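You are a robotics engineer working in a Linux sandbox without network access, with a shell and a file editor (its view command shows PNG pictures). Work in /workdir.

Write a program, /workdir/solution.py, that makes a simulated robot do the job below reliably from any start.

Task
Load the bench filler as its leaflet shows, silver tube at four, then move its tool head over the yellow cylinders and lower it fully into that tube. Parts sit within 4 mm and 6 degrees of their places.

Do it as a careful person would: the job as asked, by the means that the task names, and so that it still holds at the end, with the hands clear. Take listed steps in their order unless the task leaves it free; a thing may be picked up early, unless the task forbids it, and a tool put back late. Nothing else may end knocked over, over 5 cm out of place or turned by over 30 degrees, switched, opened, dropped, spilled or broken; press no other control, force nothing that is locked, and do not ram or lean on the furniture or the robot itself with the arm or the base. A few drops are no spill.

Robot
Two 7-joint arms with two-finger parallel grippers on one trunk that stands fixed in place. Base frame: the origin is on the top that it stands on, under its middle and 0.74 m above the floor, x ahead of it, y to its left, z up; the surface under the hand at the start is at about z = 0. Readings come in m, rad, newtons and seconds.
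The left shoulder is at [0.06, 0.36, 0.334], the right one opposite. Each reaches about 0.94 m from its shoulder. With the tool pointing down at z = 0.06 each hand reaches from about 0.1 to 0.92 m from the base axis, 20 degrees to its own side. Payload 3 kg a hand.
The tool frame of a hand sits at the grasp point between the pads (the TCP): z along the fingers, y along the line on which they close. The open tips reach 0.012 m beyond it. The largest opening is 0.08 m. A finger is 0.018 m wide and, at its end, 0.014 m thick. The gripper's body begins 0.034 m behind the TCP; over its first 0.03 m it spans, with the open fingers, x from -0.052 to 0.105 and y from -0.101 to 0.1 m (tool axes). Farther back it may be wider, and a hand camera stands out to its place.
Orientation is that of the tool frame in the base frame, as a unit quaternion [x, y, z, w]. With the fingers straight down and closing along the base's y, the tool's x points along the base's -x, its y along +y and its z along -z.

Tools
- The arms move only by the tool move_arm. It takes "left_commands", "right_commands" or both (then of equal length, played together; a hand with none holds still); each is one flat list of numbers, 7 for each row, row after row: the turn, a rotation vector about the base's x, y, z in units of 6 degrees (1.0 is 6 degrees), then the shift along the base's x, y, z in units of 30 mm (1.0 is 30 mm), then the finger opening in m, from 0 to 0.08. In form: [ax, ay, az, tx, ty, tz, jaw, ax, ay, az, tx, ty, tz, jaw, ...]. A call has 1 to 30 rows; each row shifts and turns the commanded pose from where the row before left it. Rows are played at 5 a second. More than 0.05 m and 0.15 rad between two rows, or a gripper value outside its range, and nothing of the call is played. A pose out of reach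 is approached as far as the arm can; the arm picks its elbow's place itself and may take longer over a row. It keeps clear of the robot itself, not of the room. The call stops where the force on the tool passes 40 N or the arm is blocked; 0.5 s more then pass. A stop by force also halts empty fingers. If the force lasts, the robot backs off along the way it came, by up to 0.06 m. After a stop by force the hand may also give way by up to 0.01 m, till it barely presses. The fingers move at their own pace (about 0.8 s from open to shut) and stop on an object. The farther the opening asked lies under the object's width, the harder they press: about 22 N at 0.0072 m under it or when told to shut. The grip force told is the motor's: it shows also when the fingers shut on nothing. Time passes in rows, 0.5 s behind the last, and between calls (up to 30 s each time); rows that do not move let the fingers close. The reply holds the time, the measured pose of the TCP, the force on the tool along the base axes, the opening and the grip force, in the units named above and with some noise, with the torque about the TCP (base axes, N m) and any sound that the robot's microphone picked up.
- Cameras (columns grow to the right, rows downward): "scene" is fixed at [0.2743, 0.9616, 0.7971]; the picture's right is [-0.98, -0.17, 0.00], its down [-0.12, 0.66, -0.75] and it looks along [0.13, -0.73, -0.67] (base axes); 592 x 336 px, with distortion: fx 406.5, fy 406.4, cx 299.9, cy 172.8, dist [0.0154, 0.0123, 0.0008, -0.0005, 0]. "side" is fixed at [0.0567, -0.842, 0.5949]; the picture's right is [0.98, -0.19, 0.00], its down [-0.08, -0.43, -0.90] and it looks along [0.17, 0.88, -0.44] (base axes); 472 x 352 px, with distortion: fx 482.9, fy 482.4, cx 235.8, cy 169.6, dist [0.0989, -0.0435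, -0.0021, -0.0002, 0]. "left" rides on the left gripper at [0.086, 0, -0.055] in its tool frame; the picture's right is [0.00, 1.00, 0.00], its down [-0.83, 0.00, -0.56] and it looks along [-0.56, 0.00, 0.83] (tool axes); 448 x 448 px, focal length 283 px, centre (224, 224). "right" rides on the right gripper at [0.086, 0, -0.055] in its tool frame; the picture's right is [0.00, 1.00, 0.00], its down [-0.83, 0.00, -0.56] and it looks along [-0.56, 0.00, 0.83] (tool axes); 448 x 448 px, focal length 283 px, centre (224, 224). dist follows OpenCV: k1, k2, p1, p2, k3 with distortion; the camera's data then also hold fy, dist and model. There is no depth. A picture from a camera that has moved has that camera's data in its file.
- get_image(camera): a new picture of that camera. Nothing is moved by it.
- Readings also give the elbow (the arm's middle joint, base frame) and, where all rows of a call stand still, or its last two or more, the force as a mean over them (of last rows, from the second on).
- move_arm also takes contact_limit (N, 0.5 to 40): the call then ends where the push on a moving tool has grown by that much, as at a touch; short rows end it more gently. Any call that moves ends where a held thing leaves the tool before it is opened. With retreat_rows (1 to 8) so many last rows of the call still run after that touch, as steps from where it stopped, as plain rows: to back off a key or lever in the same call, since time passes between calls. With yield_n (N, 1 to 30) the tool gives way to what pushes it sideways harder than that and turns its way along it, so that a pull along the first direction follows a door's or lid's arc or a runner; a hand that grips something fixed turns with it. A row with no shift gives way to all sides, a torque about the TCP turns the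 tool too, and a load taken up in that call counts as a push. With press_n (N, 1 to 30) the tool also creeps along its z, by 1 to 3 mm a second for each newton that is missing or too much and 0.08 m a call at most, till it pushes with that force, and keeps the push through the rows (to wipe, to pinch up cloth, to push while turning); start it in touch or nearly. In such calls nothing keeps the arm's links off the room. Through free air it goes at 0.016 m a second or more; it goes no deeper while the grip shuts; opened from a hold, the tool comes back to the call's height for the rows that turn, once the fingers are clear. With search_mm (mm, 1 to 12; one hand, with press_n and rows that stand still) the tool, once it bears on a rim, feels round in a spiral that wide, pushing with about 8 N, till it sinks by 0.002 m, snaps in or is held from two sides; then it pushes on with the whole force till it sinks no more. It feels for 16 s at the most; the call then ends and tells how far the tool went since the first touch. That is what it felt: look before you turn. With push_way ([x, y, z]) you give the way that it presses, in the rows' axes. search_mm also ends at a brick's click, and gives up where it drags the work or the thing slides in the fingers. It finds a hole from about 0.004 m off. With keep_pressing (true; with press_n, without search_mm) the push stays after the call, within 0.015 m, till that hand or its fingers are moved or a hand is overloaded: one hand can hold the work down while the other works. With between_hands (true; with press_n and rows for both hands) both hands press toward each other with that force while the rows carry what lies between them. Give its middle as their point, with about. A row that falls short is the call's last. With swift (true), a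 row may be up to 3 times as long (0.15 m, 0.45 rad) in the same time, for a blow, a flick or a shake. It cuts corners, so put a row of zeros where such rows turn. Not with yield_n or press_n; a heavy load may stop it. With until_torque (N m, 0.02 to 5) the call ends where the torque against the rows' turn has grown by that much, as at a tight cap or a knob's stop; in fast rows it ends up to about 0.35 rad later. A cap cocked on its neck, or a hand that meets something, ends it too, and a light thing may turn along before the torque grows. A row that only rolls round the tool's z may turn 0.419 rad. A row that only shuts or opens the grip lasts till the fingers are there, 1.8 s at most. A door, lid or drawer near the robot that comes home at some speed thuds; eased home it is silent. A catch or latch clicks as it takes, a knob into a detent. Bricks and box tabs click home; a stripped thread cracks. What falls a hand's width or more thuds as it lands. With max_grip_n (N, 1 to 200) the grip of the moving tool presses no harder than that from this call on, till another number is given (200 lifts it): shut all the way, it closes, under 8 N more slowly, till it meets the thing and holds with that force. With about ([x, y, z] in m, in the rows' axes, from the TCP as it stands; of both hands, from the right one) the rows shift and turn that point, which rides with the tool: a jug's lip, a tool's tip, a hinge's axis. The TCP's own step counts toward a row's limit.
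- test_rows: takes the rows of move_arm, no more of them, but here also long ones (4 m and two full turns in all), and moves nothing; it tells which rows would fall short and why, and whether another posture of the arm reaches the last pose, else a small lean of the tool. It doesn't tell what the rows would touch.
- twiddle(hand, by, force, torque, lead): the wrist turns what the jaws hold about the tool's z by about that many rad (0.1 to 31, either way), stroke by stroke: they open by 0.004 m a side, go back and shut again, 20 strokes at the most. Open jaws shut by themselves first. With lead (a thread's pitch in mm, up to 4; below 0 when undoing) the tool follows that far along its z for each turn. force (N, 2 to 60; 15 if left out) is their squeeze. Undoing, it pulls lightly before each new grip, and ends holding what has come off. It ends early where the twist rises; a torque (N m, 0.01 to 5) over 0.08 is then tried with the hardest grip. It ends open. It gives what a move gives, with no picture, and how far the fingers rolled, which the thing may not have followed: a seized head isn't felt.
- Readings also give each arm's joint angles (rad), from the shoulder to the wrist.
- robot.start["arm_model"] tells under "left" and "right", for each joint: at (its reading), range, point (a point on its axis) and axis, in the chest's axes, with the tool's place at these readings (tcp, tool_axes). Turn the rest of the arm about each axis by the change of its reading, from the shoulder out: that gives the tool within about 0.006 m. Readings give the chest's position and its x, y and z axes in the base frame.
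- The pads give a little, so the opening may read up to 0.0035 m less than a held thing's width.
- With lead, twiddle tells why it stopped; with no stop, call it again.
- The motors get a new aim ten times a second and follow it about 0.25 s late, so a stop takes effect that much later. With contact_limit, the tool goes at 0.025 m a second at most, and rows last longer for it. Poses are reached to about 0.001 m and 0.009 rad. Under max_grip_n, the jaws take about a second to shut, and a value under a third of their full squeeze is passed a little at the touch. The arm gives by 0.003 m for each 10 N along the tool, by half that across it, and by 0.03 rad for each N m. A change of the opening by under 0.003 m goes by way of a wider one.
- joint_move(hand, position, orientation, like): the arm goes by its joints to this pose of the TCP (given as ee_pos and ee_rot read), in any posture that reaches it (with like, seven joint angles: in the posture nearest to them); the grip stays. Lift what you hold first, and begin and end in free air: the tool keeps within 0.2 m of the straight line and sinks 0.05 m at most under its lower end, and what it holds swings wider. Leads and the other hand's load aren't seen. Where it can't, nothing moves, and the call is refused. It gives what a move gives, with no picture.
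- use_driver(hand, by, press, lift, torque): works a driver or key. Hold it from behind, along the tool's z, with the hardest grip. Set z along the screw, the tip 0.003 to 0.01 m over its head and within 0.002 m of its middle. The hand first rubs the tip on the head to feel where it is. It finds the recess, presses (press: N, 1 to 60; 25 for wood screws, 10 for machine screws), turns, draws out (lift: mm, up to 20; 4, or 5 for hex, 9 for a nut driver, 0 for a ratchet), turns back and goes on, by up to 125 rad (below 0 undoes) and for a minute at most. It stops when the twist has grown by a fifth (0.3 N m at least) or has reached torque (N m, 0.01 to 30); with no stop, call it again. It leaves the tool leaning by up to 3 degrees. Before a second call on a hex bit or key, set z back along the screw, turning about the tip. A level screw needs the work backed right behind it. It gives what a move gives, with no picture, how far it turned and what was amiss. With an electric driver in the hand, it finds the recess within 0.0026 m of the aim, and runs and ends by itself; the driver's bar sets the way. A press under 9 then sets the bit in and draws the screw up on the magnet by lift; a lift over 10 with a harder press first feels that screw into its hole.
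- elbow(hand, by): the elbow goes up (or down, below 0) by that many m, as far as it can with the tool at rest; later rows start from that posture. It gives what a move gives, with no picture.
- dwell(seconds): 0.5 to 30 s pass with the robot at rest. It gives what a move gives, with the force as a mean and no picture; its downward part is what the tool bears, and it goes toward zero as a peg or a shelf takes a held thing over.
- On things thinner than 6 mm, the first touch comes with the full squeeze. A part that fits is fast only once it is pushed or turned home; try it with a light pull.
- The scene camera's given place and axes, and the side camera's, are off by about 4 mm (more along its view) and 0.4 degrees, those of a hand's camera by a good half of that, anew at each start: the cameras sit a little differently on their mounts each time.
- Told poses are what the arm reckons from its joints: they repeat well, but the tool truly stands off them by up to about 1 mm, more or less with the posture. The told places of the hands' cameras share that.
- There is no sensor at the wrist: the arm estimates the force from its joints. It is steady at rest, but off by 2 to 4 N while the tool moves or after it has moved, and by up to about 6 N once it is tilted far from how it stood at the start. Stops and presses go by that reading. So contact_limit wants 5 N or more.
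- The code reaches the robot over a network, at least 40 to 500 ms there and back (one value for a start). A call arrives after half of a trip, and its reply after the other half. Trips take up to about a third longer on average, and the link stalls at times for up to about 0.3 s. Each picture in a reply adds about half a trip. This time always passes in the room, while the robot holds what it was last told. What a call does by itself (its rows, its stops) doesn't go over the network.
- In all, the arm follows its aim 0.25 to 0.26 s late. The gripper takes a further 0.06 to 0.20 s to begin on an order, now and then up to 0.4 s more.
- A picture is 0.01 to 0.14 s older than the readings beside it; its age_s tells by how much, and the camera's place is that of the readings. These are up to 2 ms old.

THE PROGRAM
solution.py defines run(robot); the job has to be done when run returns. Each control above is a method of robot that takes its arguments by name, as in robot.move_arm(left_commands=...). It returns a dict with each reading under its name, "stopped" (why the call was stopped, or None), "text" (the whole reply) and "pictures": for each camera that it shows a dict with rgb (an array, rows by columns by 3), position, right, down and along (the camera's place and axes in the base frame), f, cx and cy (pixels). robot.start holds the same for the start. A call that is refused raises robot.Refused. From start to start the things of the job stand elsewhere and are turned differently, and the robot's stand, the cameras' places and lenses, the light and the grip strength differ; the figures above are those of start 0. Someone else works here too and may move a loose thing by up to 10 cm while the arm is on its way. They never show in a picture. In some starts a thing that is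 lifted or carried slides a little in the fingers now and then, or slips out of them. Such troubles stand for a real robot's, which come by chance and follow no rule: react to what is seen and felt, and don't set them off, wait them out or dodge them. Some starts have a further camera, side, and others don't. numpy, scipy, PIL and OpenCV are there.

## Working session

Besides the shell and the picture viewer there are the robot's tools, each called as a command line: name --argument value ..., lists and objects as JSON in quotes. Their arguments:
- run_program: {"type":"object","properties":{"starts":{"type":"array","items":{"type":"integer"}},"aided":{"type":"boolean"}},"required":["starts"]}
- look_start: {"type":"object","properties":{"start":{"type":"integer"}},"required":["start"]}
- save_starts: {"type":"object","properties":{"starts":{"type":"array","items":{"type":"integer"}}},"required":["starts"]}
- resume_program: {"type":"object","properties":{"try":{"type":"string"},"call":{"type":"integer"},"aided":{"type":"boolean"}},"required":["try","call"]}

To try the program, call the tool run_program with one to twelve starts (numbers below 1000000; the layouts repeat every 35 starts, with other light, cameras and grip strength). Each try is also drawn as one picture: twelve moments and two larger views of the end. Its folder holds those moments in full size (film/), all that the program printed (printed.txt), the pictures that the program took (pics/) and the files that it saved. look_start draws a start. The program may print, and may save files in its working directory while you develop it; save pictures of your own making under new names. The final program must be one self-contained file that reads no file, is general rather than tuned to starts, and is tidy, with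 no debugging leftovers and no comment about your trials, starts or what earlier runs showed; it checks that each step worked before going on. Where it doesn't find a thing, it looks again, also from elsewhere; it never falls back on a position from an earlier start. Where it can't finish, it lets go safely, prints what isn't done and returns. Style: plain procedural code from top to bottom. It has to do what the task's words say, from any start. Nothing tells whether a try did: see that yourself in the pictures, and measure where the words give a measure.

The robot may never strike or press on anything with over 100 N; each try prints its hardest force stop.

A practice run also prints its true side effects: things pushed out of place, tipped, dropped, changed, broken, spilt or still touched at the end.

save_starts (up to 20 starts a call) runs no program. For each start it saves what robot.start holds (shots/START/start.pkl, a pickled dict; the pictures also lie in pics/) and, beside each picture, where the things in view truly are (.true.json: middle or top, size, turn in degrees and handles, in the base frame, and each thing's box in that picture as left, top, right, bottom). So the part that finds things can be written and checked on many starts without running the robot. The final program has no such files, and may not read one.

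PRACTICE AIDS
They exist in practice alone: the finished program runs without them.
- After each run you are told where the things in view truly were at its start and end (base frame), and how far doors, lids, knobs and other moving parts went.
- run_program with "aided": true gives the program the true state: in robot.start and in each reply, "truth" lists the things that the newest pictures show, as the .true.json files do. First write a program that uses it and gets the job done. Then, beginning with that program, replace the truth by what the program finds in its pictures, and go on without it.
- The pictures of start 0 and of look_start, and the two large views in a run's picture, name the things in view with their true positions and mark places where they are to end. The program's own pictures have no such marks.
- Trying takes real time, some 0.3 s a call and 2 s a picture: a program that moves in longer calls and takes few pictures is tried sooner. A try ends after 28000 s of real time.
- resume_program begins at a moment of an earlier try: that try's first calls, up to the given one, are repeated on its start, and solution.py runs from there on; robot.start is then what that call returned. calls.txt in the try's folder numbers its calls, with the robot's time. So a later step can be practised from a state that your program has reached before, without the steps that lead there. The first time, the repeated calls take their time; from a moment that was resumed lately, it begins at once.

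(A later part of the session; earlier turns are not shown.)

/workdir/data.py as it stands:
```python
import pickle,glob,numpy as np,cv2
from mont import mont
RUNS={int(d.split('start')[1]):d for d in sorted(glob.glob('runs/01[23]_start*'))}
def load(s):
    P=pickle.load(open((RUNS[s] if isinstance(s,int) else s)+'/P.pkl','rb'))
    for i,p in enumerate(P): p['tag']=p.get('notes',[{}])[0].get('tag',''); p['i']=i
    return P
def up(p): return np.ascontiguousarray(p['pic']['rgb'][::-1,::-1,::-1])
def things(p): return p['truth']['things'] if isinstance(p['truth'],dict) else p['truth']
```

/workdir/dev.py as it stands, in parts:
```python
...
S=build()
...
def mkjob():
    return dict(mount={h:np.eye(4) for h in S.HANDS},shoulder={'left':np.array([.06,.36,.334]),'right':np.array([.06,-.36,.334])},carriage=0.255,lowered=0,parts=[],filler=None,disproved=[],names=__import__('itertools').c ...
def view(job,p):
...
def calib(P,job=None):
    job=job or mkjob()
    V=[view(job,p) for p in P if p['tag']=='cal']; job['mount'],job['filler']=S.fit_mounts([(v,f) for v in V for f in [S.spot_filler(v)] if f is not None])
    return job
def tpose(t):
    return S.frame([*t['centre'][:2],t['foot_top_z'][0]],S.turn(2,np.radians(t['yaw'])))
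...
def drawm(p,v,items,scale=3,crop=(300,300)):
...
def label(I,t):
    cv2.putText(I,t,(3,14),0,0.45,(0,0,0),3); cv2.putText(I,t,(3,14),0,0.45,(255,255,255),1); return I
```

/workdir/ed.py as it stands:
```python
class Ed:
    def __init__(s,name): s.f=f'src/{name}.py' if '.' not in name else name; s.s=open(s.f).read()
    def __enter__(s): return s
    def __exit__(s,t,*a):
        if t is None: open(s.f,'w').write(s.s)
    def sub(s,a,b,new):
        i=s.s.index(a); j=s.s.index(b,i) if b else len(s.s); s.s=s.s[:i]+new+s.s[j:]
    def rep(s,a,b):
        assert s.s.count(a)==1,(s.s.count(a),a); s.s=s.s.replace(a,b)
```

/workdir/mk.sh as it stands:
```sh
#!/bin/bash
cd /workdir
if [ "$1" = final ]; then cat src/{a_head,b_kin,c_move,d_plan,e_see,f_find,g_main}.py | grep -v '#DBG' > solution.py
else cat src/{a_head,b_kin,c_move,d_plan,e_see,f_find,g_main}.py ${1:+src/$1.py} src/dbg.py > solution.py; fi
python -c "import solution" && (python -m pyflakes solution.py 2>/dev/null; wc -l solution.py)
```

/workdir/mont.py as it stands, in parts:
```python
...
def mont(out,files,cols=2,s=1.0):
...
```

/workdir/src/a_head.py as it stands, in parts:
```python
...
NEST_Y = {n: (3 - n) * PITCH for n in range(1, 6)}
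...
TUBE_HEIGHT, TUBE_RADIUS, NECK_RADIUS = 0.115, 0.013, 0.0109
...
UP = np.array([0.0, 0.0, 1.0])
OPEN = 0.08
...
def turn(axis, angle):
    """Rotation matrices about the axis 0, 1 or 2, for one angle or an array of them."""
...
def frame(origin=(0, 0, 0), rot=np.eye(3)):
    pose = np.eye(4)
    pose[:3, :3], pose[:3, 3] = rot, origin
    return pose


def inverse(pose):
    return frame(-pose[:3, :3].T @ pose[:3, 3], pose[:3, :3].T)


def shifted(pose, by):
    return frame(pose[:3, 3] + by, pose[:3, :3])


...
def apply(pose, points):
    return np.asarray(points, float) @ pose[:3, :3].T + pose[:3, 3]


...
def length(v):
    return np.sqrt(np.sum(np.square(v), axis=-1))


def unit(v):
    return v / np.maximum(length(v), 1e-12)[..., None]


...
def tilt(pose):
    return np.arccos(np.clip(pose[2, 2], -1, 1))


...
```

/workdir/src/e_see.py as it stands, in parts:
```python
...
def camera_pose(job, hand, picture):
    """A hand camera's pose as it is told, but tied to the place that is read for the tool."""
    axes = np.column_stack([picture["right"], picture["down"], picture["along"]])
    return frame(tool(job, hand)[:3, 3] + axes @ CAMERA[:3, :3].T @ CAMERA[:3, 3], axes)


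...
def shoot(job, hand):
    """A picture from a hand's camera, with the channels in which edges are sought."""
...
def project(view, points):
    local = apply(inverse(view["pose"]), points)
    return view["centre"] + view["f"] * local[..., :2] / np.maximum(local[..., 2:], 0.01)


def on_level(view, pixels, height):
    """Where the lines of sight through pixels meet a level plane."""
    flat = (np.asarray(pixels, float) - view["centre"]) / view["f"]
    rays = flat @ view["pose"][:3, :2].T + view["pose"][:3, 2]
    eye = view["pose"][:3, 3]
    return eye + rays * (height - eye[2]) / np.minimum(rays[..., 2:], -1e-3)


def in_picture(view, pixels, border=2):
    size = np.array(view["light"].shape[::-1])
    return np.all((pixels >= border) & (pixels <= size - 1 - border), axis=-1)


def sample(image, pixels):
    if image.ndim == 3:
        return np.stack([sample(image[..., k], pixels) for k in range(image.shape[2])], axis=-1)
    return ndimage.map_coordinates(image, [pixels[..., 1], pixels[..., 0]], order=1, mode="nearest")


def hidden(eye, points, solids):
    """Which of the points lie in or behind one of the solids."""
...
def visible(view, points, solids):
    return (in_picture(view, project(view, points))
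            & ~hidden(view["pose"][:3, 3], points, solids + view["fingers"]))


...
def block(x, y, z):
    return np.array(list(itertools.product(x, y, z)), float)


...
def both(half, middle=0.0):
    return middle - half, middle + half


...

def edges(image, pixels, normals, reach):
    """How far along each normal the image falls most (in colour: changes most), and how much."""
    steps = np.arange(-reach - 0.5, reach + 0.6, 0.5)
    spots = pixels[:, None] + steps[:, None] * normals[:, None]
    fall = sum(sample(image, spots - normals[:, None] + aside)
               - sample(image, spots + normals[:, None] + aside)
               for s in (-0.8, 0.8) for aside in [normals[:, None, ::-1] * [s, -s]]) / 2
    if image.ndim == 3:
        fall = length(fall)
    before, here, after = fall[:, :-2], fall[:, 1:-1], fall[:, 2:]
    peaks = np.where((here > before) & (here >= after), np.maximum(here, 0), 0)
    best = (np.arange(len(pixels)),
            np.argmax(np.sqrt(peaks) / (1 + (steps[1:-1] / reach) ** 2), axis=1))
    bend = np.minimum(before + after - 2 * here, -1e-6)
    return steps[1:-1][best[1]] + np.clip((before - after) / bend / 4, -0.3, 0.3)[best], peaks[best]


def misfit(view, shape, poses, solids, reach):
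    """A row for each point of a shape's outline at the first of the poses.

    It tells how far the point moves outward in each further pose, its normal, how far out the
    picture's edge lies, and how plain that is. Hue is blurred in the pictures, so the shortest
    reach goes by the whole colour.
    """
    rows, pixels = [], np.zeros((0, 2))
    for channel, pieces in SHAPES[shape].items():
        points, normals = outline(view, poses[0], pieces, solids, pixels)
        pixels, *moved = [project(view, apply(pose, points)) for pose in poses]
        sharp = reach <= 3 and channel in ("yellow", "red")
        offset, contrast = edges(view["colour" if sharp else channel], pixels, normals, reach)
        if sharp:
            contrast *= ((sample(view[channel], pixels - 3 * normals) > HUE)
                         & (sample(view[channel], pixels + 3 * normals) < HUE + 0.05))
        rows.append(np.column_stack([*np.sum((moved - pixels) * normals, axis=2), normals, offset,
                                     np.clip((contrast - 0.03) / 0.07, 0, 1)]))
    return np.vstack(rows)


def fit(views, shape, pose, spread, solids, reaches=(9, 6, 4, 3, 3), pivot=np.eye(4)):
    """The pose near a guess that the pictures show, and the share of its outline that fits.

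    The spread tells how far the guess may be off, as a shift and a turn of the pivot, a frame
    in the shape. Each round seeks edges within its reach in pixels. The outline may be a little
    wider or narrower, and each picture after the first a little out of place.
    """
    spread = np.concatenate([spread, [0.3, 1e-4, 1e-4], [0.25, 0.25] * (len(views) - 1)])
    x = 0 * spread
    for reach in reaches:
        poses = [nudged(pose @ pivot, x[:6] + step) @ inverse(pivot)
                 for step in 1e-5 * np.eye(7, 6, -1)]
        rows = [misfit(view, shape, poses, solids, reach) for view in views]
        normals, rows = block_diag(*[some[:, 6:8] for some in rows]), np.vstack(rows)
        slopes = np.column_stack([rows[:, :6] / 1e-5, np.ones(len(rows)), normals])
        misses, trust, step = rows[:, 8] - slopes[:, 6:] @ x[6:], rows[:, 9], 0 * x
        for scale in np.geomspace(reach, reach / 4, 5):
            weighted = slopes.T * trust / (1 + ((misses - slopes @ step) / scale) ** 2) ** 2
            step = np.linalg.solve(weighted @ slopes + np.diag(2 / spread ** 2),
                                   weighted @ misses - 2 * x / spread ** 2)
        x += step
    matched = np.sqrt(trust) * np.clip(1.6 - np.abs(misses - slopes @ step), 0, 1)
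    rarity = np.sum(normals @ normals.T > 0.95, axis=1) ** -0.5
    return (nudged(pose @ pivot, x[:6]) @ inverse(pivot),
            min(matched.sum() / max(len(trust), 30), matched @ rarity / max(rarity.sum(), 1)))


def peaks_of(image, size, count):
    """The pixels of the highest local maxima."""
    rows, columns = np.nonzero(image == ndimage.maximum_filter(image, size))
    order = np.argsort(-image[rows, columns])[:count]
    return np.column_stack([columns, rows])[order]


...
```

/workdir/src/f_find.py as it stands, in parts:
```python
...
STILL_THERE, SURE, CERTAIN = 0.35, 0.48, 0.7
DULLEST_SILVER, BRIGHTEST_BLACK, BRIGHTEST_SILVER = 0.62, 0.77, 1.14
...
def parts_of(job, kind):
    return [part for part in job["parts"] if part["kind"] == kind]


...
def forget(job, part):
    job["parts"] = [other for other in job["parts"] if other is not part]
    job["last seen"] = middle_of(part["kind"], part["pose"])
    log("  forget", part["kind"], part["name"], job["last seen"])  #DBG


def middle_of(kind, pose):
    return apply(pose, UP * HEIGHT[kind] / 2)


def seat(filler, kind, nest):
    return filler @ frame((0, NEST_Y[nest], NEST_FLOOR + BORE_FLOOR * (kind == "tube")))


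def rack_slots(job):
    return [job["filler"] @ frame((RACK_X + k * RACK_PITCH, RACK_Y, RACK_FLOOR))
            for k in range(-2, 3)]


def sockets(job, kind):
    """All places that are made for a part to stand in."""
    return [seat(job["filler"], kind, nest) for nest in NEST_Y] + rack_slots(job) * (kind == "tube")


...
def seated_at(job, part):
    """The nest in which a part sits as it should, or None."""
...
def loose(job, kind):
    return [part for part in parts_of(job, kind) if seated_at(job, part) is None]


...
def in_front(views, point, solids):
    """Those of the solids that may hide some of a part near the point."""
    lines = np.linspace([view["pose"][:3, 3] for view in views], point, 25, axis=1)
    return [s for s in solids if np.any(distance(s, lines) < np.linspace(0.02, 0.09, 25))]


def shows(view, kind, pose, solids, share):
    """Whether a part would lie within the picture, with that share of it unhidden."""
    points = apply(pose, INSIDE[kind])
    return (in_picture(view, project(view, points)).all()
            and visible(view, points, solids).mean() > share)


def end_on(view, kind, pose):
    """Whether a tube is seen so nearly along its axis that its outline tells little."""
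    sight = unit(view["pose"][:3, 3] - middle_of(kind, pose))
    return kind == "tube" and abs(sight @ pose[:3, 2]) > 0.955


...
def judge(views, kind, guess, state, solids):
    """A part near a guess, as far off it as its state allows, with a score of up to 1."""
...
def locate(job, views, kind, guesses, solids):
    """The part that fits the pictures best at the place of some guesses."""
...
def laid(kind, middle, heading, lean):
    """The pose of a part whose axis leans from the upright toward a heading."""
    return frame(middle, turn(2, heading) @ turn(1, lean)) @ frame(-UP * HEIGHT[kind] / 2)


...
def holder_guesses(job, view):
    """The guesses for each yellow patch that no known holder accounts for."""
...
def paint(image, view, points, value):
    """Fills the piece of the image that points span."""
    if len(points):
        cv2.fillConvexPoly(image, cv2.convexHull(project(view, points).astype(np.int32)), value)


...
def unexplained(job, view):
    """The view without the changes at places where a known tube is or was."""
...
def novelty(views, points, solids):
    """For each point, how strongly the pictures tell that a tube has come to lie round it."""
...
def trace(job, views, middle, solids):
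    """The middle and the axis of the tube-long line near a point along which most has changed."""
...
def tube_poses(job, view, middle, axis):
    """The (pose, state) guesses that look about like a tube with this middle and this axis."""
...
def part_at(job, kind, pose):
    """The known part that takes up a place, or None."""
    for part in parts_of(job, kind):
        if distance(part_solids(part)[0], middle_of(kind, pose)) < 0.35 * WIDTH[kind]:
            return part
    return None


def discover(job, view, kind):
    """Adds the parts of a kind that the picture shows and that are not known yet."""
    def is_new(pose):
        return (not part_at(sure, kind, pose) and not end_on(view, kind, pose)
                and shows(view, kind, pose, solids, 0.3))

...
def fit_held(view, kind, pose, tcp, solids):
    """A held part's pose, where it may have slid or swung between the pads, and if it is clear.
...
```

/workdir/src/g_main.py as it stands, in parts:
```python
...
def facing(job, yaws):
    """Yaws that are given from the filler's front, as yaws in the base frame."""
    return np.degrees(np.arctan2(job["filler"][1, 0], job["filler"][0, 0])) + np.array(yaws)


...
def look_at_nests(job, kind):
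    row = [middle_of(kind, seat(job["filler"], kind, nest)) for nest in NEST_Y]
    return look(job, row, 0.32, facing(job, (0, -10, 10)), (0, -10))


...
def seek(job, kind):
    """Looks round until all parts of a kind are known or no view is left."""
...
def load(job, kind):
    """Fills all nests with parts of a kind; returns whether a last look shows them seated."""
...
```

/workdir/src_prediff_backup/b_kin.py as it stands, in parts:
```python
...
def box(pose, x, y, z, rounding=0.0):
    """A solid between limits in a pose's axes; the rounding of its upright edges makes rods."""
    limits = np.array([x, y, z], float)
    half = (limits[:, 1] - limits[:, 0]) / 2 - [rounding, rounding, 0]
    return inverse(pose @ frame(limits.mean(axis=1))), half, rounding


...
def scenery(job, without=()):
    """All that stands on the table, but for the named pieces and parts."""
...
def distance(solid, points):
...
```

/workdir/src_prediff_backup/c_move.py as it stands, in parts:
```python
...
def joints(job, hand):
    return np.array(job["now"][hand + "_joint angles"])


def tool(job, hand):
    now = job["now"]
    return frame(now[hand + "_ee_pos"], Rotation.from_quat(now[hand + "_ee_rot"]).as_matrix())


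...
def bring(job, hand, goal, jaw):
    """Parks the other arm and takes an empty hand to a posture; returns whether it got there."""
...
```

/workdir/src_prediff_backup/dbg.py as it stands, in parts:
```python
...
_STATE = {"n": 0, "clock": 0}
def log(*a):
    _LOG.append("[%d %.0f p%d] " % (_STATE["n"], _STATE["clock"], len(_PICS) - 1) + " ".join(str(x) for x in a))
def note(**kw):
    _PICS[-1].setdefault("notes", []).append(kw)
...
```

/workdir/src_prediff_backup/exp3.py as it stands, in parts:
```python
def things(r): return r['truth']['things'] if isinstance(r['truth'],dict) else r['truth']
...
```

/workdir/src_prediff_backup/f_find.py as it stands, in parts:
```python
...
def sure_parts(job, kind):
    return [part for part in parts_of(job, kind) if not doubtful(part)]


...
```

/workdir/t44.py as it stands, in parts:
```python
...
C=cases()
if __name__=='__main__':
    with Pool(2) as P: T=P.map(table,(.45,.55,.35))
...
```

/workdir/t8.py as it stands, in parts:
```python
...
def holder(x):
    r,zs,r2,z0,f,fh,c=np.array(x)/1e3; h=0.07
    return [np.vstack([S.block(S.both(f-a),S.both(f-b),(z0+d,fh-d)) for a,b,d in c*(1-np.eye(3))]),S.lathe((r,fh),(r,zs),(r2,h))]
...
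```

View /workdir/v/a.png

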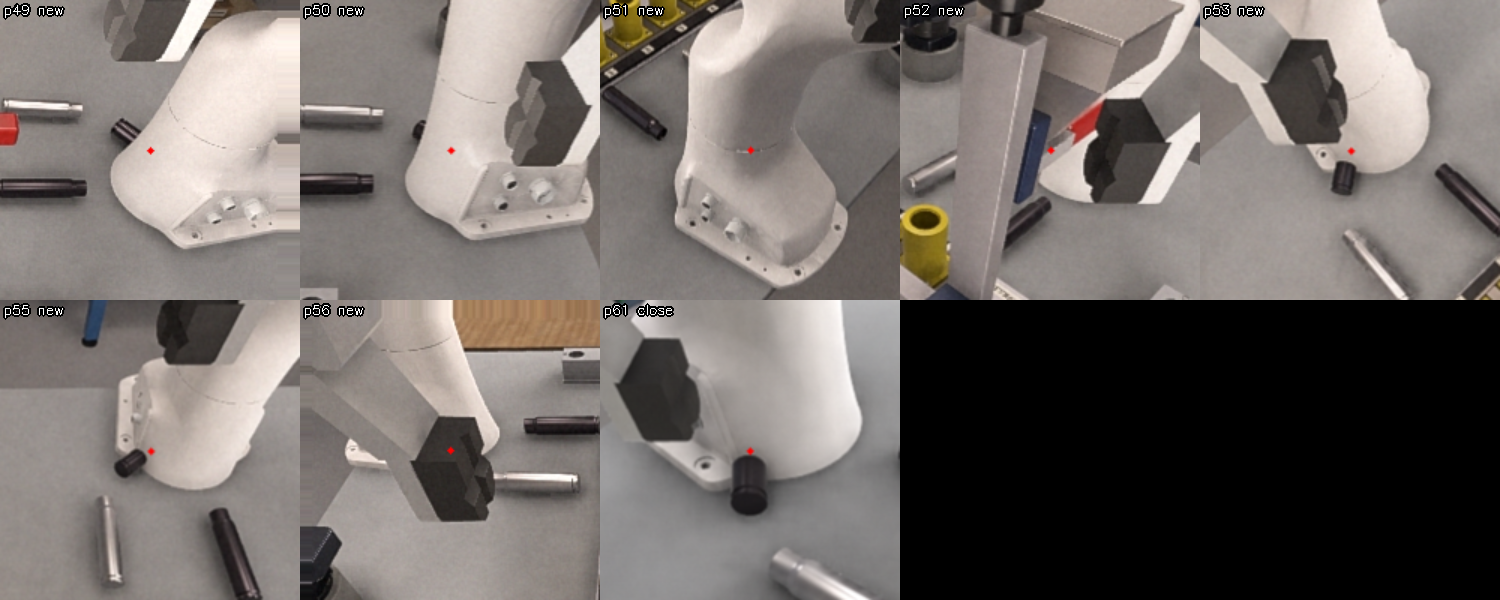

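```bash
cd /workdir && python - <<'E'
from ed import Ed
with Ed('b_kin') as e:
    e.rep('''        "leaflets": box(base @ frame((0.115, 0, 0), turn(1, 0.47)), (0, 0.3), (-1.1, 0.135),
                        (0, 0.38)),
''','''        "leaflet": box(base @ frame((0.16, 0, 0), turn(1, 0.63)), (0, 0.2), (-0.35, 0.03), (0, 0.32)),
        "leaflets' room": box(base @ frame((0.115, 0, 0), turn(1, 0.47)), (0, 0.3), (-1.1, 0.135),
                              (0, 0.38)),
''')
    e.rep('''"hoses": box(''','''"hoses' room": box(''')
with Ed('f_find') as e:
    e.rep('''def in_front(views, point, solids):
    """Those of the solids that may hide some of a part near the point."""
    lines = np.linspace([view["pose"][:3, 3] for view in views], point, 25, axis=1)
    return [s for s in solids if np.any(distance(s, lines) < np.linspace(0.02, 0.09, 25))]
''','''def in_front(job, views, points, without=()):
    """The solids that may hide some of a part near the points."""
    lines = np.array([np.linspace(view["pose"][:3, 3], points, 25, axis=-2) for view in views])
    return [solid for solid in scenery(job, ["leaflets' room", "hoses' room", *without])
            if np.any(distance(solid, lines) < np.linspace(0.02, 0.09, 25))]
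''')
    e.rep('DULLEST_SILVER, BRIGHTEST_BLACK, BRIGHTEST_SILVER = 0.62, 0.77, 1.14','DULLEST_SILVER, BRIGHTEST_BLACK = 0.62, 0.77')
    e.sub('def flank','def on_table','''def shine(job, tube):
    """The brightness of a tube's side against that of its surroundings, in the pictures of it."""
    light = []
    for view in tube["views"]:
        side = unit(apply(inverse(tube["pose"]), view["pose"][:3, 3]) * [1, 1, 0]) * TUBE_RADIUS
        points = apply(tube["pose"], np.vstack([turn(2, (-0.6, 0, 0.6)) @ side + UP * z
                                                for z in np.linspace(0.008, 0.105, 14)]))
        points = points[visible(view, points, in_front(job, [view], points))]
        light += list(sample(view["light"], project(view, points)) / view["white"])
    return np.median(light or [0])


''')
    e.rep('''    return {"kind": kind, "pose": pose, "state": state, "score": share - handicap / len(views)}''','''    return {"kind": kind, "pose": pose, "state": state, "score": share - handicap / len(views)}''')
    e.rep('''    change, solids = view["change"].copy(), scenery({**job, "parts": parts_of(job, "holder")})
''','''    change, bare = view["change"].copy(), {**job, "parts": parts_of(job, "holder")}
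''')
    e.rep('''        paint(change, view, points[~hidden(view["pose"][:3, 3], points, solids)], 0)''','''        covered = hidden(view["pose"][:3, 3], points, in_front(bare, [view], middle_of("tube", pose)))
        paint(change, view, points[~covered], 0)''')
    e.rep('''            pixels = project(view, apply(part["pose"], corners * [1.1, 1.1, 1]))
            cv2.fillConvexPoly(mask, cv2.convexHull(pixels.astype(np.int32)), 0)
''','''            paint(mask, view, apply(part["pose"], corners * [1.1, 1.1, 1]), 0)
''')
    i=e.s.index('def paint'); j=e.s.index('def compared'); paint=e.s[i:j]; e.s=e.s[:i]+e.s[j:]
    i=e.s.index('def part_at'); j=e.s.index('def discover'); part_at=e.s[i:j]; e.s=e.s[:i]+e.s[j:]
    e.rep('def in_front(',part_at+'def in_front(')
    e.rep('def holder_poses',paint+'''def is_new(job, kind, pose):
    """Whether no part is known at a place, and none has been sought there in vain."""
    return not part_at(job, kind, pose) and all(length(middle_of(kind, pose) - place) > 0.005
                                                for place in job["disproved"])


def holder_poses''')
    e.rep('def compared','''def find_holders(job, view):
    """Adds the holders that the picture shows and that are not known yet."""
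    for guesses in holder_guesses(job, view):
        solids = in_front(job, [view], middle_of("holder", guesses[0][0]))
        guesses = [(pose, state) for pose, state in guesses
                   if not part_at(job, "holder", pose) and shows(view, "holder", pose, solids, 0.3)]
        part = guesses and locate(job, [view], "holder", guesses, solids)
        if (part and part["score"] > SURE and is_new(job, "holder", part["pose"])
                and shows(view, "holder", part["pose"], solids, 0.3)):
            job["parts"].append({**part, "name": next(job["names"]), "views": []})


def compared''')
    e.sub('def stray_tubes','def fit_held','''def tube_places(job, views):
    """(middle, axis, is a socket) where a tube may be: free sockets, then where most has changed."""
    for socket in sockets(job, "tube")[::-1]:
        if not part_at(job, "tube", socket):
            yield middle_of("tube", socket), UP, True
    views = [unexplained(job, view) for view in views]
    seeds = np.vstack([on_level(view, peaks, height) for view in views
                       for peaks in [peaks_of(view["change"], 11, 20)]
                       for height in np.arange(TUBE_RADIUS, 0.16, 0.006)])
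    promise = novelty(views, seeds, in_front(job, views, seeds[::40]))
    for _ in range(10):
        if promise.max() > 0.5:
            seed = seeds[np.argmax(promise)]
            middle, axis = trace(job, views, seed, in_front(job, views, seed))
            line = np.linspace(middle - axis * TUBE_HEIGHT / 2, middle + axis * TUBE_HEIGHT / 2, 12)
            promise[length(seeds[:, None] - np.vstack([line, seed])).min(axis=1) < 0.025] = 0
            yield middle, axis, False


def tube_at(job, views, middle, axis, is_socket):
    """The tube that fits best at a place, in the pictures that show it most plainly, or None."""
    def plainness(view):
        sight = middle - view["pose"][:3, 3]
        share = visible(view, middle + np.outer(np.linspace(-0.05, 0.05, 12), axis), solids).mean()
        return share * (0.3 + length(np.cross(unit(sight), axis))) / length(sight)

    solids = in_front(job, views, middle)
    views = [view for view in sorted(views, key=plainness, reverse=True)[:4] if plainness(view) > 0.5]
    if not views:
        return None
    guesses = tube_poses(job, views[0], middle, axis)
    tube = locate(job, views, "tube", guesses[:1] if is_socket else guesses, solids)
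    if tube["state"] != "seated" and tube["score"] > STILL_THERE * is_socket:
        guesses = tube_poses(job, views[0], middle_of("tube", tube["pose"]), tube["pose"][:3, 2])
        tube = locate(job, views, "tube", guesses[:2] + [(tube["pose"], tube["state"])], solids)
    return {**tube, "views": views}


def find_tubes(job, views):
    """Adds the missing tubes that the lookouts' pictures show; returns whether all are certain."""
    shades, found = [tube["silver"] for tube in parts_of(job, "tube")], []
    least = DULLEST_SILVER if shades.count(False) == len(NEST_Y) - 1 else 0
    most = BRIGHTEST_BLACK if any(shades) else np.inf
    while len(shades + found) < len(NEST_Y):
        tubes = []
        for tube in filter(None, (tube_at(job, views, *place) for place in tube_places(job, views))):
            if tube["score"] > LIKELY and is_new(job, "tube", tube["pose"]):
                tube.update(name=next(job["names"]), silver=False, shine=shine(job, tube))
                tube["score"] -= 0.2 * (not least < tube["shine"] < most)
                tubes.append(tube)
                if tube["score"] > CERTAIN:
                    break
        if not tubes:
            break
        found.append(max(tubes, key=lambda tube: tube["score"]))
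        job["parts"].append(found[-1])
    complete = len(shades + found) == len(NEST_Y)
    if found and not any(shades):
        brightest = max(found, key=lambda tube: tube["shine"])
        brightest["silver"] = bool(complete or brightest["shine"] > BRIGHTEST_BLACK)
    for t in found: log("  FOUND", t["name"], t["state"], len(t["views"]), "%.2f shine %.2f" % (t["score"], t["shine"]), t["silver"], middle_of("tube", t["pose"]))  #DBG
    return complete and all(tube["score"] > CERTAIN and len(tube["views"]) > 1 for tube in found)


def review(job, view, parts):
    """Measures anew those of the parts that should be in plain view, or forgets them."""
    for part in parts:
        kind, pose, state = part["kind"], part["pose"], part["state"]
        views = [view] + part["views"] * (state != "seated")
        solids = in_front(job, views, middle_of(kind, pose), [part["name"]])
        if not shows(view, kind, pose, solids, 0.45):
            continue
        if state == "seated" and seated_at(job, part):
            log("  check", kind, seated_at(job, part), "%.2f" % judge(views, kind, pose, state, solids)["score"])  #DBG
            if judge(views, kind, pose, state, solids)["score"] > STILL_THERE:
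                continue
        guesses = [(pose, state), (pose, "free")]
        if kind == "holder":
            guesses += holder_poses(job, view, project(view, middle_of(kind, pose)))
        elif tilt(pose) > 0.5:
            guesses.append((pose @ frame(UP * TUBE_HEIGHT, turn(0, np.pi)), state))
        found = locate(job, views, kind, guesses, solids)
        if found["score"] > (SURE if len(views) == 1 else STILL_THERE):
            part.update(found)
        else:
            forget(job, part)
            job["disproved"].append(job["last seen"])


''')
    e.rep('STILL_THERE, SURE, CERTAIN = 0.35, 0.48, 0.7','STILL_THERE, LIKELY, SURE, CERTAIN = 0.35, 0.42, 0.48, 0.7')
    e.rep('def fit_held(view, kind, pose, tcp, solids):','def fit_held(job, view, kind, pose, tcp):')
    e.rep('in_front([view], middle_of(kind, pose), solids), inverse','in_front(job, [view], middle_of(kind, pose)), inverse')
with Ed('g_main') as e:
    e.rep('fit_held(view, kind, tcp @ part["grip"], tcp, scenery(job))','fit_held(job, view, kind, tcp @ part["grip"], tcp)')
E
cat > t47.py <<'E'
from dev import *
from multiprocessing import Pool
def one(d):
    P=load(d); job=calib(P); F=job['filler']; out=[]
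    for n in range(1,6): job['parts'].append(dict(kind='holder',pose=S.seat(F,'holder',n),name=n))
    for p in P[:120]:
        if p['tag'] in('row holder','row tube','left tube','hover tube') and p['truth']:
            v=view(job,p); T=[t for t in things(p) if 'tube' in t['name']]; tcp=S.tool(job,p['cam'])[:3,3]
            for g in S.sockets(job,'tube'):
                m=S.middle_of('tube',g)
                if 'row' not in p['tag'] and S.length((m-tcp)[:2])>.08: continue
                t=[t for t in T if S.length(m-t['centre'])<.006]
                j={**job,'parts':job['parts']+[dict(kind='tube',pose=tpose(u),name=0) for u in T if u not in t and u['tilt']<10]}
                sol=S.in_front(j,[v],m)
                if t and 'row' not in p['tag'] and S.length((m-tcp)[:2])>.01: continue
                if S.shows(v,'tube',g,sol,.45): out.append((p['tag'][:3],t[0]['name'][6] if t else '-',S.judge([v],'tube',g,'seated',sol)['score']))
    return out
with Pool(2) as P: R_=sum(P.map(one,sorted(glob.glob('runs/02[0-5]*')+glob.glob('runs/019*'))),[])
for k in sorted({r[:2] for r in R_}):
    s=[r[2] for r in R_ if r[:2]==k]; print(k,len(s),np.percentile(s,[0,5,50,95,100]).round(2))
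E
OMP_NUM_THREADS=1 python t47.py
```

```text
multiprocessing.pool.RemoteTraceback: 
"""
Traceback (most recent call last):
  File "/workdir/t47.py", line 4, in one
    P=load(d); job=calib(P); F=job['filler']; out=[]
                   ~~~~~^^^
  File "/workdir/dev.py", line 28, in calib
    V=[view(job,p) for p in P if p['tag']=='cal']; job['mount'],job['filler']=S.fit_mounts([(v,f) for v in V for f in [S.spot_filler(v)] if f is not None])
                                                                              ~~~~~~~~~~~~^^^^^^^^^^^^^^^^^^^^^^^^^^^^^^^^^^^^^^^^^^^^^^^^^^^^^^^^^^^^^^^^^
  File "src/e_see.py", line 259, in fit_mounts
    x = least_squares(misses, 0 * spread, x_scale=spread).x
        ~~~~~~~~~~~~~^^^^^^^^^^^^^^^^^^^^^^^^^^^^^^^^^^^^
  File "src/e_see.py", line 251, in misses
    mounts, filler = unpack(x)
                     ~~~~~~^^^
  File "src/e_see.py", line 248, in unpack
    nudged(upright(sightings[0][1], 0.0), x[12:18]))
                   ~~~~~~~~~^^^
IndexError: list index out of range
"""

The above exception was the direct cause of the following exception:

Traceback (most recent call last):
  File "/workdir/t47.py", line 18, in <module>
    with Pool(2) as P: R_=sum(P.map(one,sorted(glob.glob('runs/02[0-5]*')+glob.glob('runs/019*'))),[])
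                              ~~~~~^^^^^^^^^^^^^^^^^^^^^^^^^^^^^^^^^^^^^^^^^^^^^^^^^^^^^^^^^^^^^^^
IndexError: list index out of range
```

```bash
cd /workdir && sed -i 's/    P=load(d); job=calib(P); F/    P=load(d)\n    if len(P)<30: return []\n    job=calib(P); F/' t47.py && OMP_NUM_THREADS=1 python t47.py 2>&1 | tail -12
```

```text
('hov', '-') 63 [0.02 0.04 0.08 0.24 0.37]
('hov', 'b') 104 [0.71 0.74 0.83 0.9  0.94]
('hov', 's') 25 [0.8  0.8  0.93 0.97 0.98]
('lef', '-') 103 [0.   0.01 0.05 0.26 1.  ]
('lef', 'b') 66 [0.78 0.84 0.91 0.96 0.97]
('lef', 's') 15 [0.68 0.78 0.93 0.97 0.99]
('row', '-') 125 [0.01 0.02 0.03 0.12 0.15]
('row', 'b') 28 [0.83 0.84 0.91 0.96 0.97]
('row', 's') 7 [0.71 0.72 0.84 0.97 0.99]
```

```bash
cd /workdir && python - <<'E'
from ed import Ed
with Ed('e_see') as e:
    e.rep('''    return {"hand": hand, "pose": camera_pose(job, hand, picture) @ job["mount"][hand],
''','''    return {"hand": hand, "joints": joints(job, hand),
            "pose": camera_pose(job, hand, picture) @ job["mount"][hand],
''')
with Ed('f_find') as e:
    e.rep(', "gone": before["tubes"]}','}')
    e.rep('view["gone"] + [','rack_slots(job) + [')
with Ed('g_main') as e:
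    e.rep('''def look(job, points''','''# Views that together show the table round the filler from several sides: x and y in the
# filler's frame, the reach, and the hand's yaw and lean in degrees.
LOOKOUTS = ((-0.3, -0.3, 0.38, 90, -25), (0, -0.3, 0.38, 90, 0), (0, 0, 0.42, 0, -10),
            (-0.15, -0.1, 0.5, 180, 0), (0, 0.1, 0.5, 135, -25), (0.1, 0.25, 0.38, 135, 0),
            (0.1, 0.25, 0.38, -135, 0), (0, 0.25, 0.5, -90, 0), (-0.15, 0.4, 0.38, -90, 0),
            (-0.3, 0.25, 0.5, -45, 0), (0, 0.36, 0.42, 0, -25))
PATCH = block(both(0.06), both(0.06), [0.03])


def look(job, points''')
    e.sub('def search_views','# ---------------------------------------------------------------- loading','''def holder_views(job):
    """Pictures of the places where missing holders may be, the likeliest first."""
    if job["last seen"] is not None:
        yield look(job, job["last seen"] * [1, 1, 0] + PATCH, 0.33, facing(job, range(-90, 91, 30)), (0, -10))
        yield look_at_nests(job, "holder")
    for yaws, leans in (((0, -30, 30, -60, 60), [-25]), ((-90, 90, -120, 120, 180), (-25, -10))):
        for x, y in ((-0.08, -0.25), (-0.12, -0.02), (0, -0.45), (-0.05, 0.25), (0.15, 0.25),
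                     (0.08, 0), (-0.25, -0.3), (-0.3, -0.05), (-0.15, 0.4)):
            yield look(job, apply(job["filler"], PATCH + (x, y, 0)), 0.42, facing(job, yaws), leans)


def seek_holders(job):
    """Looks round until all holders are known or no view is left."""
    for view in filter(None, holder_views(job)):
        note(tag="seek holder")  #DBG
        review(job, view, loose(job, "holder"))
        find_holders(job, view)
        if len(parts_of(job, "holder")) >= len(NEST_Y):
            break


def tube_views(job):
    """Sets of pictures from the lookouts: from the few that best show the last known place, then all.

    The first round's pictures are kept, since a tube that is lost later stands out against them.
    """
    def remoteness(view):
        patch = (job["filler"][:3, 3] if job["last seen"] is None else job["last seen"] * [1, 1, 0]) + PATCH
        shown = visible(view, patch, in_front(job, [view], patch))
        return -np.sum(shown / length(patch - view["pose"][:3, 3]))

    if not job["lookouts"]:
        for x, y, reach, yaw, lean in LOOKOUTS:
            view = look(job, apply(job["filler"], (x, y, 0.03)), reach, facing(job, [yaw]), [lean])
            note(tag="ref")  #DBG
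            job["lookouts"] += filter(None, [view])
        yield [compared(view, view) for view in job["lookouts"]]
    views, lookouts = [], sorted(job["lookouts"], key=remoteness)
    for some in (lookouts[:5], lookouts[5:]):
        for before in sorted(some, key=lambda view: (view["hand"] != job["busy"], view["joints"][6])):
            if bring(job, before["hand"], before["joints"], OPEN):
                views.append(compared(shoot(job, before["hand"]), before))
                note(tag="new"); log("look")  #DBG
        yield views


def seek_tubes(job):
    """Finds anew all tubes that aren't known to stand in the rack or in a holder."""
    settled = [part for part in job["parts"] if part["kind"] == "holder" or part["state"] == "seated"]
    for views in filter(None, tube_views(job)):
        job["parts"] = list(settled)
        keep(job, views)  #DBG
        if find_tubes(job, views):
            break


''')
    e.rep('''    if kind == "holder":
        discover(job, view, kind)
''','''    if kind == "holder":
        find_holders(job, view)
''')
    e.rep('''    part.update(grip=inverse(tool(job, hand)) @ found, clear=True)''','''    part.update(grip=inverse(tool(job, hand)) @ found, clear=True, views=[])''')
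    e.rep('''    if len(parts_of(job, kind)) < len(NEST_Y):
        discover(job, view, kind)
''','''    if len(parts_of(job, "holder")) < len(NEST_Y):
        find_holders(job, view)
''')
    e.rep('def load(job, kind):','def load(job, kind, seek):')
    e.rep('''        if stuck or len(sure_parts(job, kind)) < known:
            seek(job, kind)
            known = len(parts_of(job, kind))
''','''        if stuck or len(parts_of(job, kind)) < known:
            seek(job)
            known, job["last seen"] = len(parts_of(job, kind)), None
''')
    e.rep('load(job, "holder")','load(job, "holder", seek_holders)')
    e.rep('load(job, "tube")','load(job, "tube", seek_tubes)')
    e.rep('''"dead ends": []}''','''"dead ends": [], "lookouts": []}''')
with Ed('dbg') as e:
    e.rep('def against(','''_KEPT = []
def _light(job):
    return {**{k: v for k, v in job.items() if k not in ("robot", "now", "names", "lookouts")}, "parts": [{**p, "views": []} for p in job["parts"]], "now": {k: v for k, v in job["now"].items() if k not in ("pictures", "truth")}}
def keep(job, views):
    _KEPT.append((pickle.dumps(_light(job)), len(_PICS), len(views)))
def against(''')
    e.rep('''            _STATE["n"] += 1
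''','''            _STATE["n"] += 1
            if _STATE["n"] > 1000 or time.process_time() - _STATE["t"] > 900: raise RuntimeError("dev budget")
''')
    e.rep('''    t = time.process_time()
''','''    t = _STATE["t"] = time.process_time()
''')
    e.rep('''    pickle.dump(_PICS, open("P.pkl", "wb"))''','''    pickle.dump(_PICS, open("P.pkl", "wb")); pickle.dump(_KEPT, open("K.pkl", "wb"))''')
E
grep -n "sure_parts\|doubtful\|discover\|proof\|end_on\|flank" src/[a-g]_*.py; ./mk.sh
cat > t46.py <<'E'
from dev import *
from multiprocessing import Pool
def report(job,new,T,ims):
    o=[]
    for c in new:
        m=S.middle_of('tube',c['pose']); t=min(T,key=lambda t:S.length(m-t['centre'])); e=1000*S.length(m-t['centre'])
        if c['state']=='seated' and e<3 and c['silver']==('silver' in t['name']): o.append('%s%.2f/%.2f'%(t['name'][6],c['score'],c['shine'])); continue
        o.append(f"\n   {c['score']:.2f} sh{c['shine']:.2f} {c['state']} v{len(c['views'])} {'bs'[c['silver']]}/{t['name'][6]} {(100*(t['centre']-job['filler'][:3,3])).round().astype(int)} err {e:.1f} t{np.degrees(S.tilt(c['pose'])):.0f}/{t['tilt']}"+' <<<'*(e>4))
        ims+=[drawm(v['p'],v,[('tube',c['pose'],S.in_front(job,[v],m,[c['name']]))],2,(190,190)) for v in (c['views']*4)[:2]]
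    return ' '.join(o)
def truths(V):
    T=[]
    for v in V:
        for t in things(v['p']):
            if 'tube' in t['name']: T=[u for u in T if S.length(np.subtract(t['centre'],u['centre']))>.012]+[t]
    return T
def one(d):
    P=load(d); job=pickle.load(open(d+'/job.pkl','rb')); job['names']=__import__('itertools').count(100); ims=[]; out=d
    ref={p['notes'][0]['k']:view(job,p) for p in P if p['tag']=='ref'}
    for tag in('ref','new'):
        V=[{**S.compared(view(job,p),ref[p['notes'][0]['k']]),'p':p} for p in P if p['tag']==tag]; job['parts']=S.parts_of(job,'holder'); t0=time.time()
        ok=S.find_tubes(job,V); out+=f'\n {ok} {time.time()-t0:.0f}s '+report(job,S.parts_of(job,'tube'),truths(V),ims)
    return out,ims
if __name__=='__main__':
    R_=Pool(2).map(one,sorted(glob.glob('runs/026*'))); print('\n'.join(r[0] for r in R_)); mont('v/a.png',sum([r[1] for r in R_],[]),8)
E
OMP_NUM_THREADS=1 python t46.py
```

```text
src/f_find.py:114:def end_on(view, kind, pose):
src/f_find.py:424:    if kind == "tube" and (best < 0.51 or end_on(view, kind, found)):
2166 solution.pymultiprocessing.pool.RemoteTraceback: 
"""
Traceback (most recent call last):
  File "/workdir/t46.py", line 22, in one
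    ok=S.find_tubes(job,V); out+=f'\n {ok} {time.time()-t0:.0f}s '+report(job,S.parts_of(job,'tube'),truths(V),ims)
                                                                   ~~~~~~^^^^^^^^^^^^^^^^^^^^^^^^^^^^^^^^^^^^^^^^^^
  File "/workdir/t46.py", line 8, in report
    o.append(f"\n   {c['score']:.2f} sh{c['shine']:.2f} {c['state']} v{len(c['views'])} {'bs'[c['silver']]}/{t['name'][6]} {(100*(t['centre']-job['filler'][:3,3])).round().astype(int)} err {e:.1f} t{np.degrees(S.tilt(c['pose'])):.0f}/{t['tilt']}"+' <<<'*(e>4))
                                                                                                                                                                                                                                                       ~~~~~~^^~~~~
TypeError: can't multiply sequence by non-int of type 'numpy.bool'
"""

The above exception was the direct cause of the following exception:

Traceback (most recent call last):
  File "/workdir/t46.py", line 25, in <module>
    R_=Pool(2).map(one,sorted(glob.glob('runs/026*'))); print('\n'.join(r[0] for r in R_)); mont('v/a.png',sum([r[1] for r in R_],[]),8)
TypeError: can't multiply sequence by non-int of type 'numpy.bool'
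```

```bash
cd /workdir && sed -i "s/\*(e>4)/*int(e>4)/" t46.py && OMP_NUM_THREADS=1 python t46.py 2>&1 | tail -20
```

```text
runs/026_start28
 True 1s b0.89/0.45 b0.84/0.46 b0.89/0.50 s0.73/0.84 b0.95/0.50
 False 33s 
   0.93 sh0.54 lying v4 b/b [-13  18   1] err 0.4 t90/90 
   0.85 sh0.49 standing v4 b/b [11  6  6] err 0.6 t0/0 
   0.87 sh0.56 lying v4 b/b [18 32  1] err 0.2 t90/90 
   0.57 sh0.86 free v4 s/s [-15   3   1] err 9.5 t90/90 <<<
runs/026_start29
 True 1s b0.84/0.44 b0.80/0.44 b0.79/0.47 s0.75/0.83 b0.89/0.53
 False 44s 
   0.79 sh0.47 free v4 b/b [-6  4  3] err 0.7 t74/74 
   0.85 sh0.59 lying v4 b/b [-8 27  1] err 0.9 t90/90 
   0.64 sh0.50 free v4 b/b [15  6  1] err 13.3 t89/90 <<< 
   0.50 sh0.88 free v4 s/s [-14  30   1] err 5.5 t86/90 <<< 
   0.47 sh0.48 lying v4 b/b [12  7  1] err 8.6 t90/90 <<<
```

```bash
cd /workdir && python - <<'E'
from dev import *
ims=[]
for d,c in (('runs/026_start28',[0.212,0.23,0.013]),('runs/026_start29',[0.222,0.6,0.013])):
    P=load(d); job=pickle.load(open(d+'/job.pkl','rb')); n=0
    for p in P[::-1]:
        if p['tag'] in('new','close'):
            v=view(job,p); px=S.project(v,np.array(c))
            if S.in_picture(v,px,40) and S.visible(v,np.array([c]),S.scenery(job))[0] and n<6:
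                n+=1; ims.append(label(np.ascontiguousarray(cv2.resize(cv2.getRectSubPix(np.ascontiguousarray(p['pic']['rgb'][...,::-1]),(111,111),tuple(px.round())),None,fx=3.2,fy=3.2,interpolation=cv2.INTER_CUBIC)[::-1,::-1]),f"p{p['i']} {p['tag']}"))
mont('v/a.png',ims,4)
E
```

```text
(no output)
```

View /workdir/v/a.png

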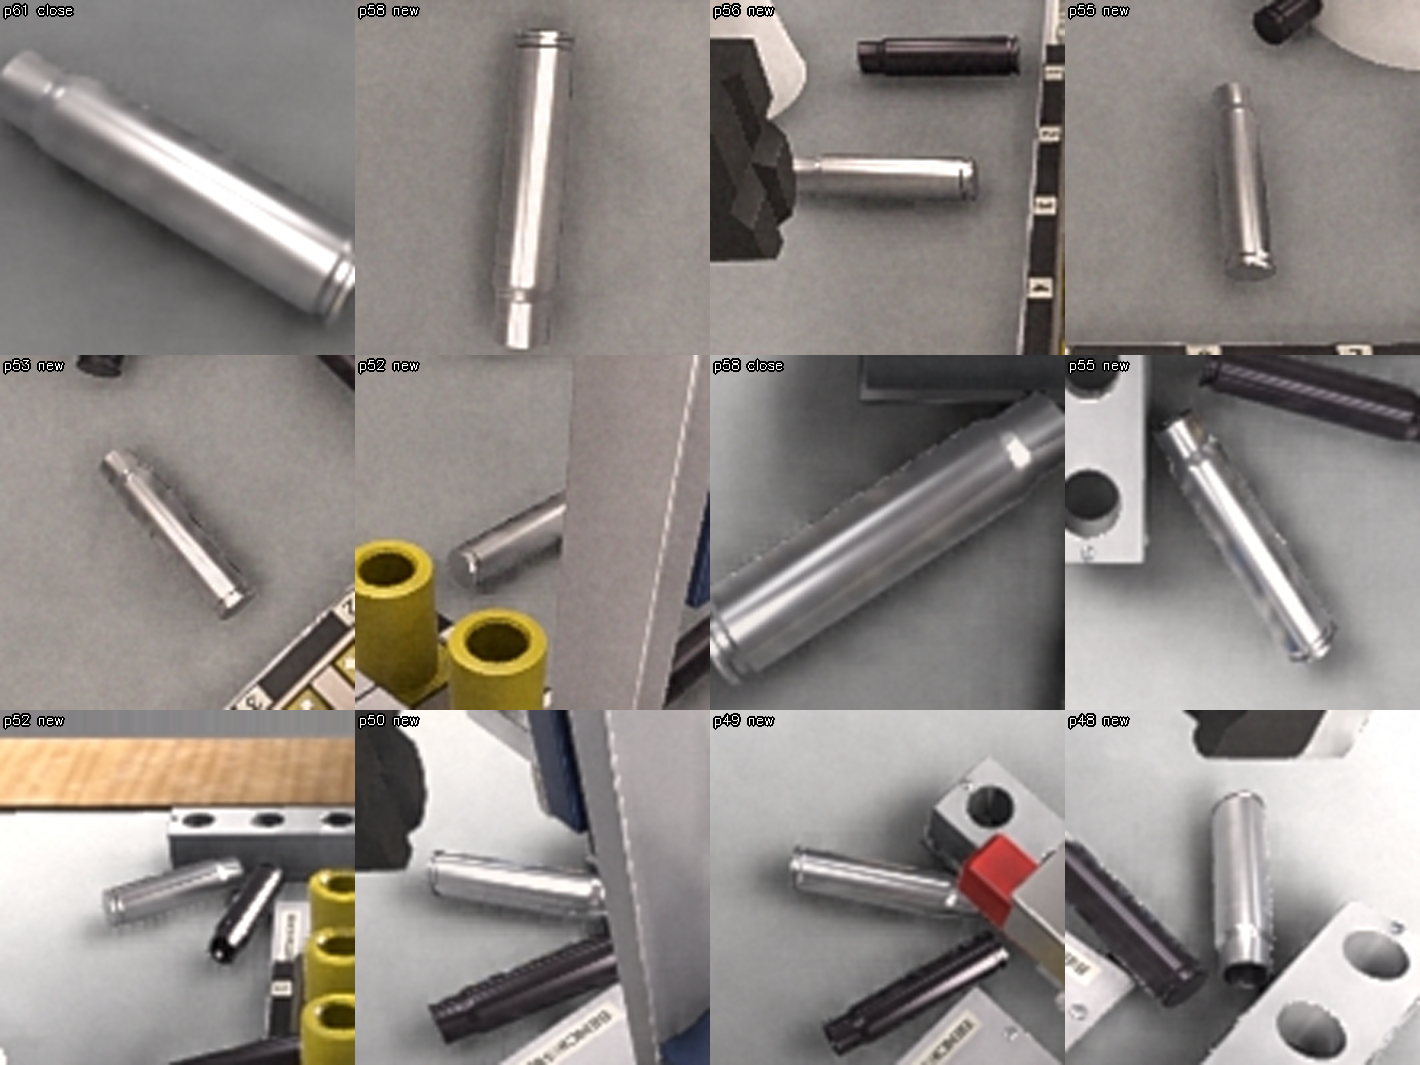

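```bash
cd /workdir && cat > t48.py <<'E'
from dev import *
from multiprocessing import Pool
def collect(d):
    P=load(d)
    if len(P)<30 or not any(p['tag']=='cal' for p in P): return []
    job=calib(P); F=job['filler']; out={}
    for n in range(1,6): job['parts'].append(dict(kind='holder',pose=S.seat(F,'holder',n),name=n))
    for p in P[:200]:
        for t in things(p) if p['truth'] and 'held' not in p['tag'] else []:
            if 'tube' in t['name'] and t['tilt']==90 and t['centre'][2]==0.013:
                key=(d,t['name'][6],*np.round(t['centre'][:2],2)); L=out.setdefault(key,[])
                if len(L)>=(14 if key[1]=='s' else 4): continue
                v=view(job,p); g=S.laid('tube',t['centre'],np.radians(t['yaw']+90),np.pi/2); sol=S.in_front(job,[v],t['centre'])
                if S.shows(v,'tube',g,sol,.7) and S.length(v['pose'][:3,3]-t['centre'])<.55 and not S.end_on(v,'tube',g): L.append(({k:v[k] for k in v if k!='red'},g,sol))
    return [(k,L) for k,L in out.items() if len(L)>1]
if __name__=='__main__':
    with Pool(2) as P: R_=sum(P.map(collect,sorted(glob.glob('runs/02*')+glob.glob('runs/01[4-9]*'))),[])
    print([(k[0][5:],len(L)) for k,L in R_ if k[1]=='s'],len(R_)); B=[r for r in R_ if r[0][1]=='b']
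    pickle.dump([r for r in R_ if r[0][1]=='s']+B[::max(1,len(B)//18)],open('v/lying.pkl','wb'))
E
OMP_NUM_THREADS=1 python t48.py 2>&1 | tail -3; ls -la v/lying.pkl
cat > t49.py <<'E'
from dev import *
from multiprocessing import Pool
from scipy import ndimage
D=pickle.load(open('v/lying.pkl','rb')); src=open('src/e_see.py').read(); src=src[src.index('def edges'):src.index('def fit(')]
OLD='np.sqrt(peaks) /'
def quiet(a,b): return f'np.max([np.pad(here,((0,0),(0,k)),mode="edge")[:,k:] for k in range({a},{b})],axis=0)'
VAR={'base':[], 'cap.06':[(OLD,'np.sqrt(np.minimum(peaks,.06)) /')],'cap.12':[(OLD,'np.sqrt(np.minimum(peaks,.12)) /')],
 'trust':[('(contrast - 0.03) / 0.07','(contrast - 0.015) / 0.04')],
 'q':[(OLD,f'np.sqrt(peaks/(0.04+{quiet(4,8)})) /')],
 'q2':[(OLD,f'np.sqrt(np.minimum(peaks,.15)/(0.04+{quiet(4,8)})) /')],
 'q3':[(OLD,f'(np.minimum(peaks,.1)/(0.03+{quiet(4,10)})) /')],
}
def one(name):
    s=src
    for a,b in VAR[name]: assert a in s; s=s.replace(a,b)
    exec(s,S.__dict__); rng=np.random.default_rng(0); out=name
    for col in 'sb':
        R_=[]
        for k,L in D:
            if k[1]!=col: continue
            r=[]
            for v,g,sol in L:
                g2=S.shifted(g,[*rng.normal(0,.003,2),0]); c=[S.judge([v],'tube',x,'lying',sol) for x in (g2,g2@S.frame(S.UP*.115,S.turn(0,np.pi)))]
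                r.append([[x['score'],1000*S.length(S.middle_of('tube',x['pose'])-S.middle_of('tube',g))] for x in c])
            r=np.array(r); i=np.argmax(r[:,:,0].sum(0)); R_+=list(np.c_[r[:,i],r[:,i,0]-r[:,1-i,0]])
        R_=np.array(R_); out+=f' | {col} n{len(R_)} score {np.percentile(R_[:,0],[10,50]).round(2)} err {np.percentile(R_[:,1],[50,90]).round(1)} margin {np.percentile(R_[:,2],[10,50]).round(2)} flips {(R_[:,2]<0).sum()}'
    return out
if __name__=='__main__':
    print('\n'.join(Pool(2).map(one,sys.argv[1:] or list(VAR))))
E
OMP_NUM_THREADS=1 python t49.py 2>&1 | tail -8
```

```text
[('015_start10', 7), ('019_start0', 14), ('019_start1', 5), ('019_start1', 14), ('020_start12', 3), ('020_start14', 10), ('020_start6', 14), ('020_start6', 11), ('022_start5', 11), ('022_start5', 6), ('025_start25', 14), ('026_start28', 4), ('026_start29', 8)] 84
-rw-r--r-- 1 agent agent 983205765 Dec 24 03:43 v/lying.pkl
<string>:13: RuntimeWarning: invalid value encountered in sqrt
base | s n121 score [0.33 0.55] err [1.9 7.8] margin [-0.06  0.05] flips 38 | b n83 score [0.55 0.76] err [0.7 2.7] margin [0.02 0.13] flips 7
cap.06 | s n121 score [0.39 0.57] err [1.3 6.5] margin [-0.04  0.06] flips 31 | b n83 score [0.55 0.75] err [0.8 4.6] margin [-0.05  0.12] flips 13
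cap.12 | s n121 score [0.39 0.58] err [1.2 6.6] margin [-0.04  0.05] flips 31 | b n83 score [0.55 0.76] err [0.8 3.4] margin [0.01 0.13] flips 7
trust | s n121 score [0.41 0.58] err [1.8 7.6] margin [-0.08  0.04] flips 41 | b n83 score [0.56 0.76] err [0.7 2.9] margin [0.02 0.13] flips 6
q | s n121 score [0.36 0.58] err [1.1 6.8] margin [-0.05  0.08] flips 27 | b n83 score [0.56 0.73] err [0.8 2.2] margin [-0.01  0.14] flips 11
q2 | s n121 score [0.38 0.58] err [1.1 6.2] margin [-0.03  0.08] flips 31 | b n83 score [0.51 0.74] err [0.8 3.1] margin [0.01 0.14] flips 7
q3 | s n121 score [0.41 0.57] err [1.1 4.7] margin [-0.02  0.08] flips 24 | b n83 score [0.48 0.71] err [0.8 3.4] margin [0.   0.14] flips 8
```

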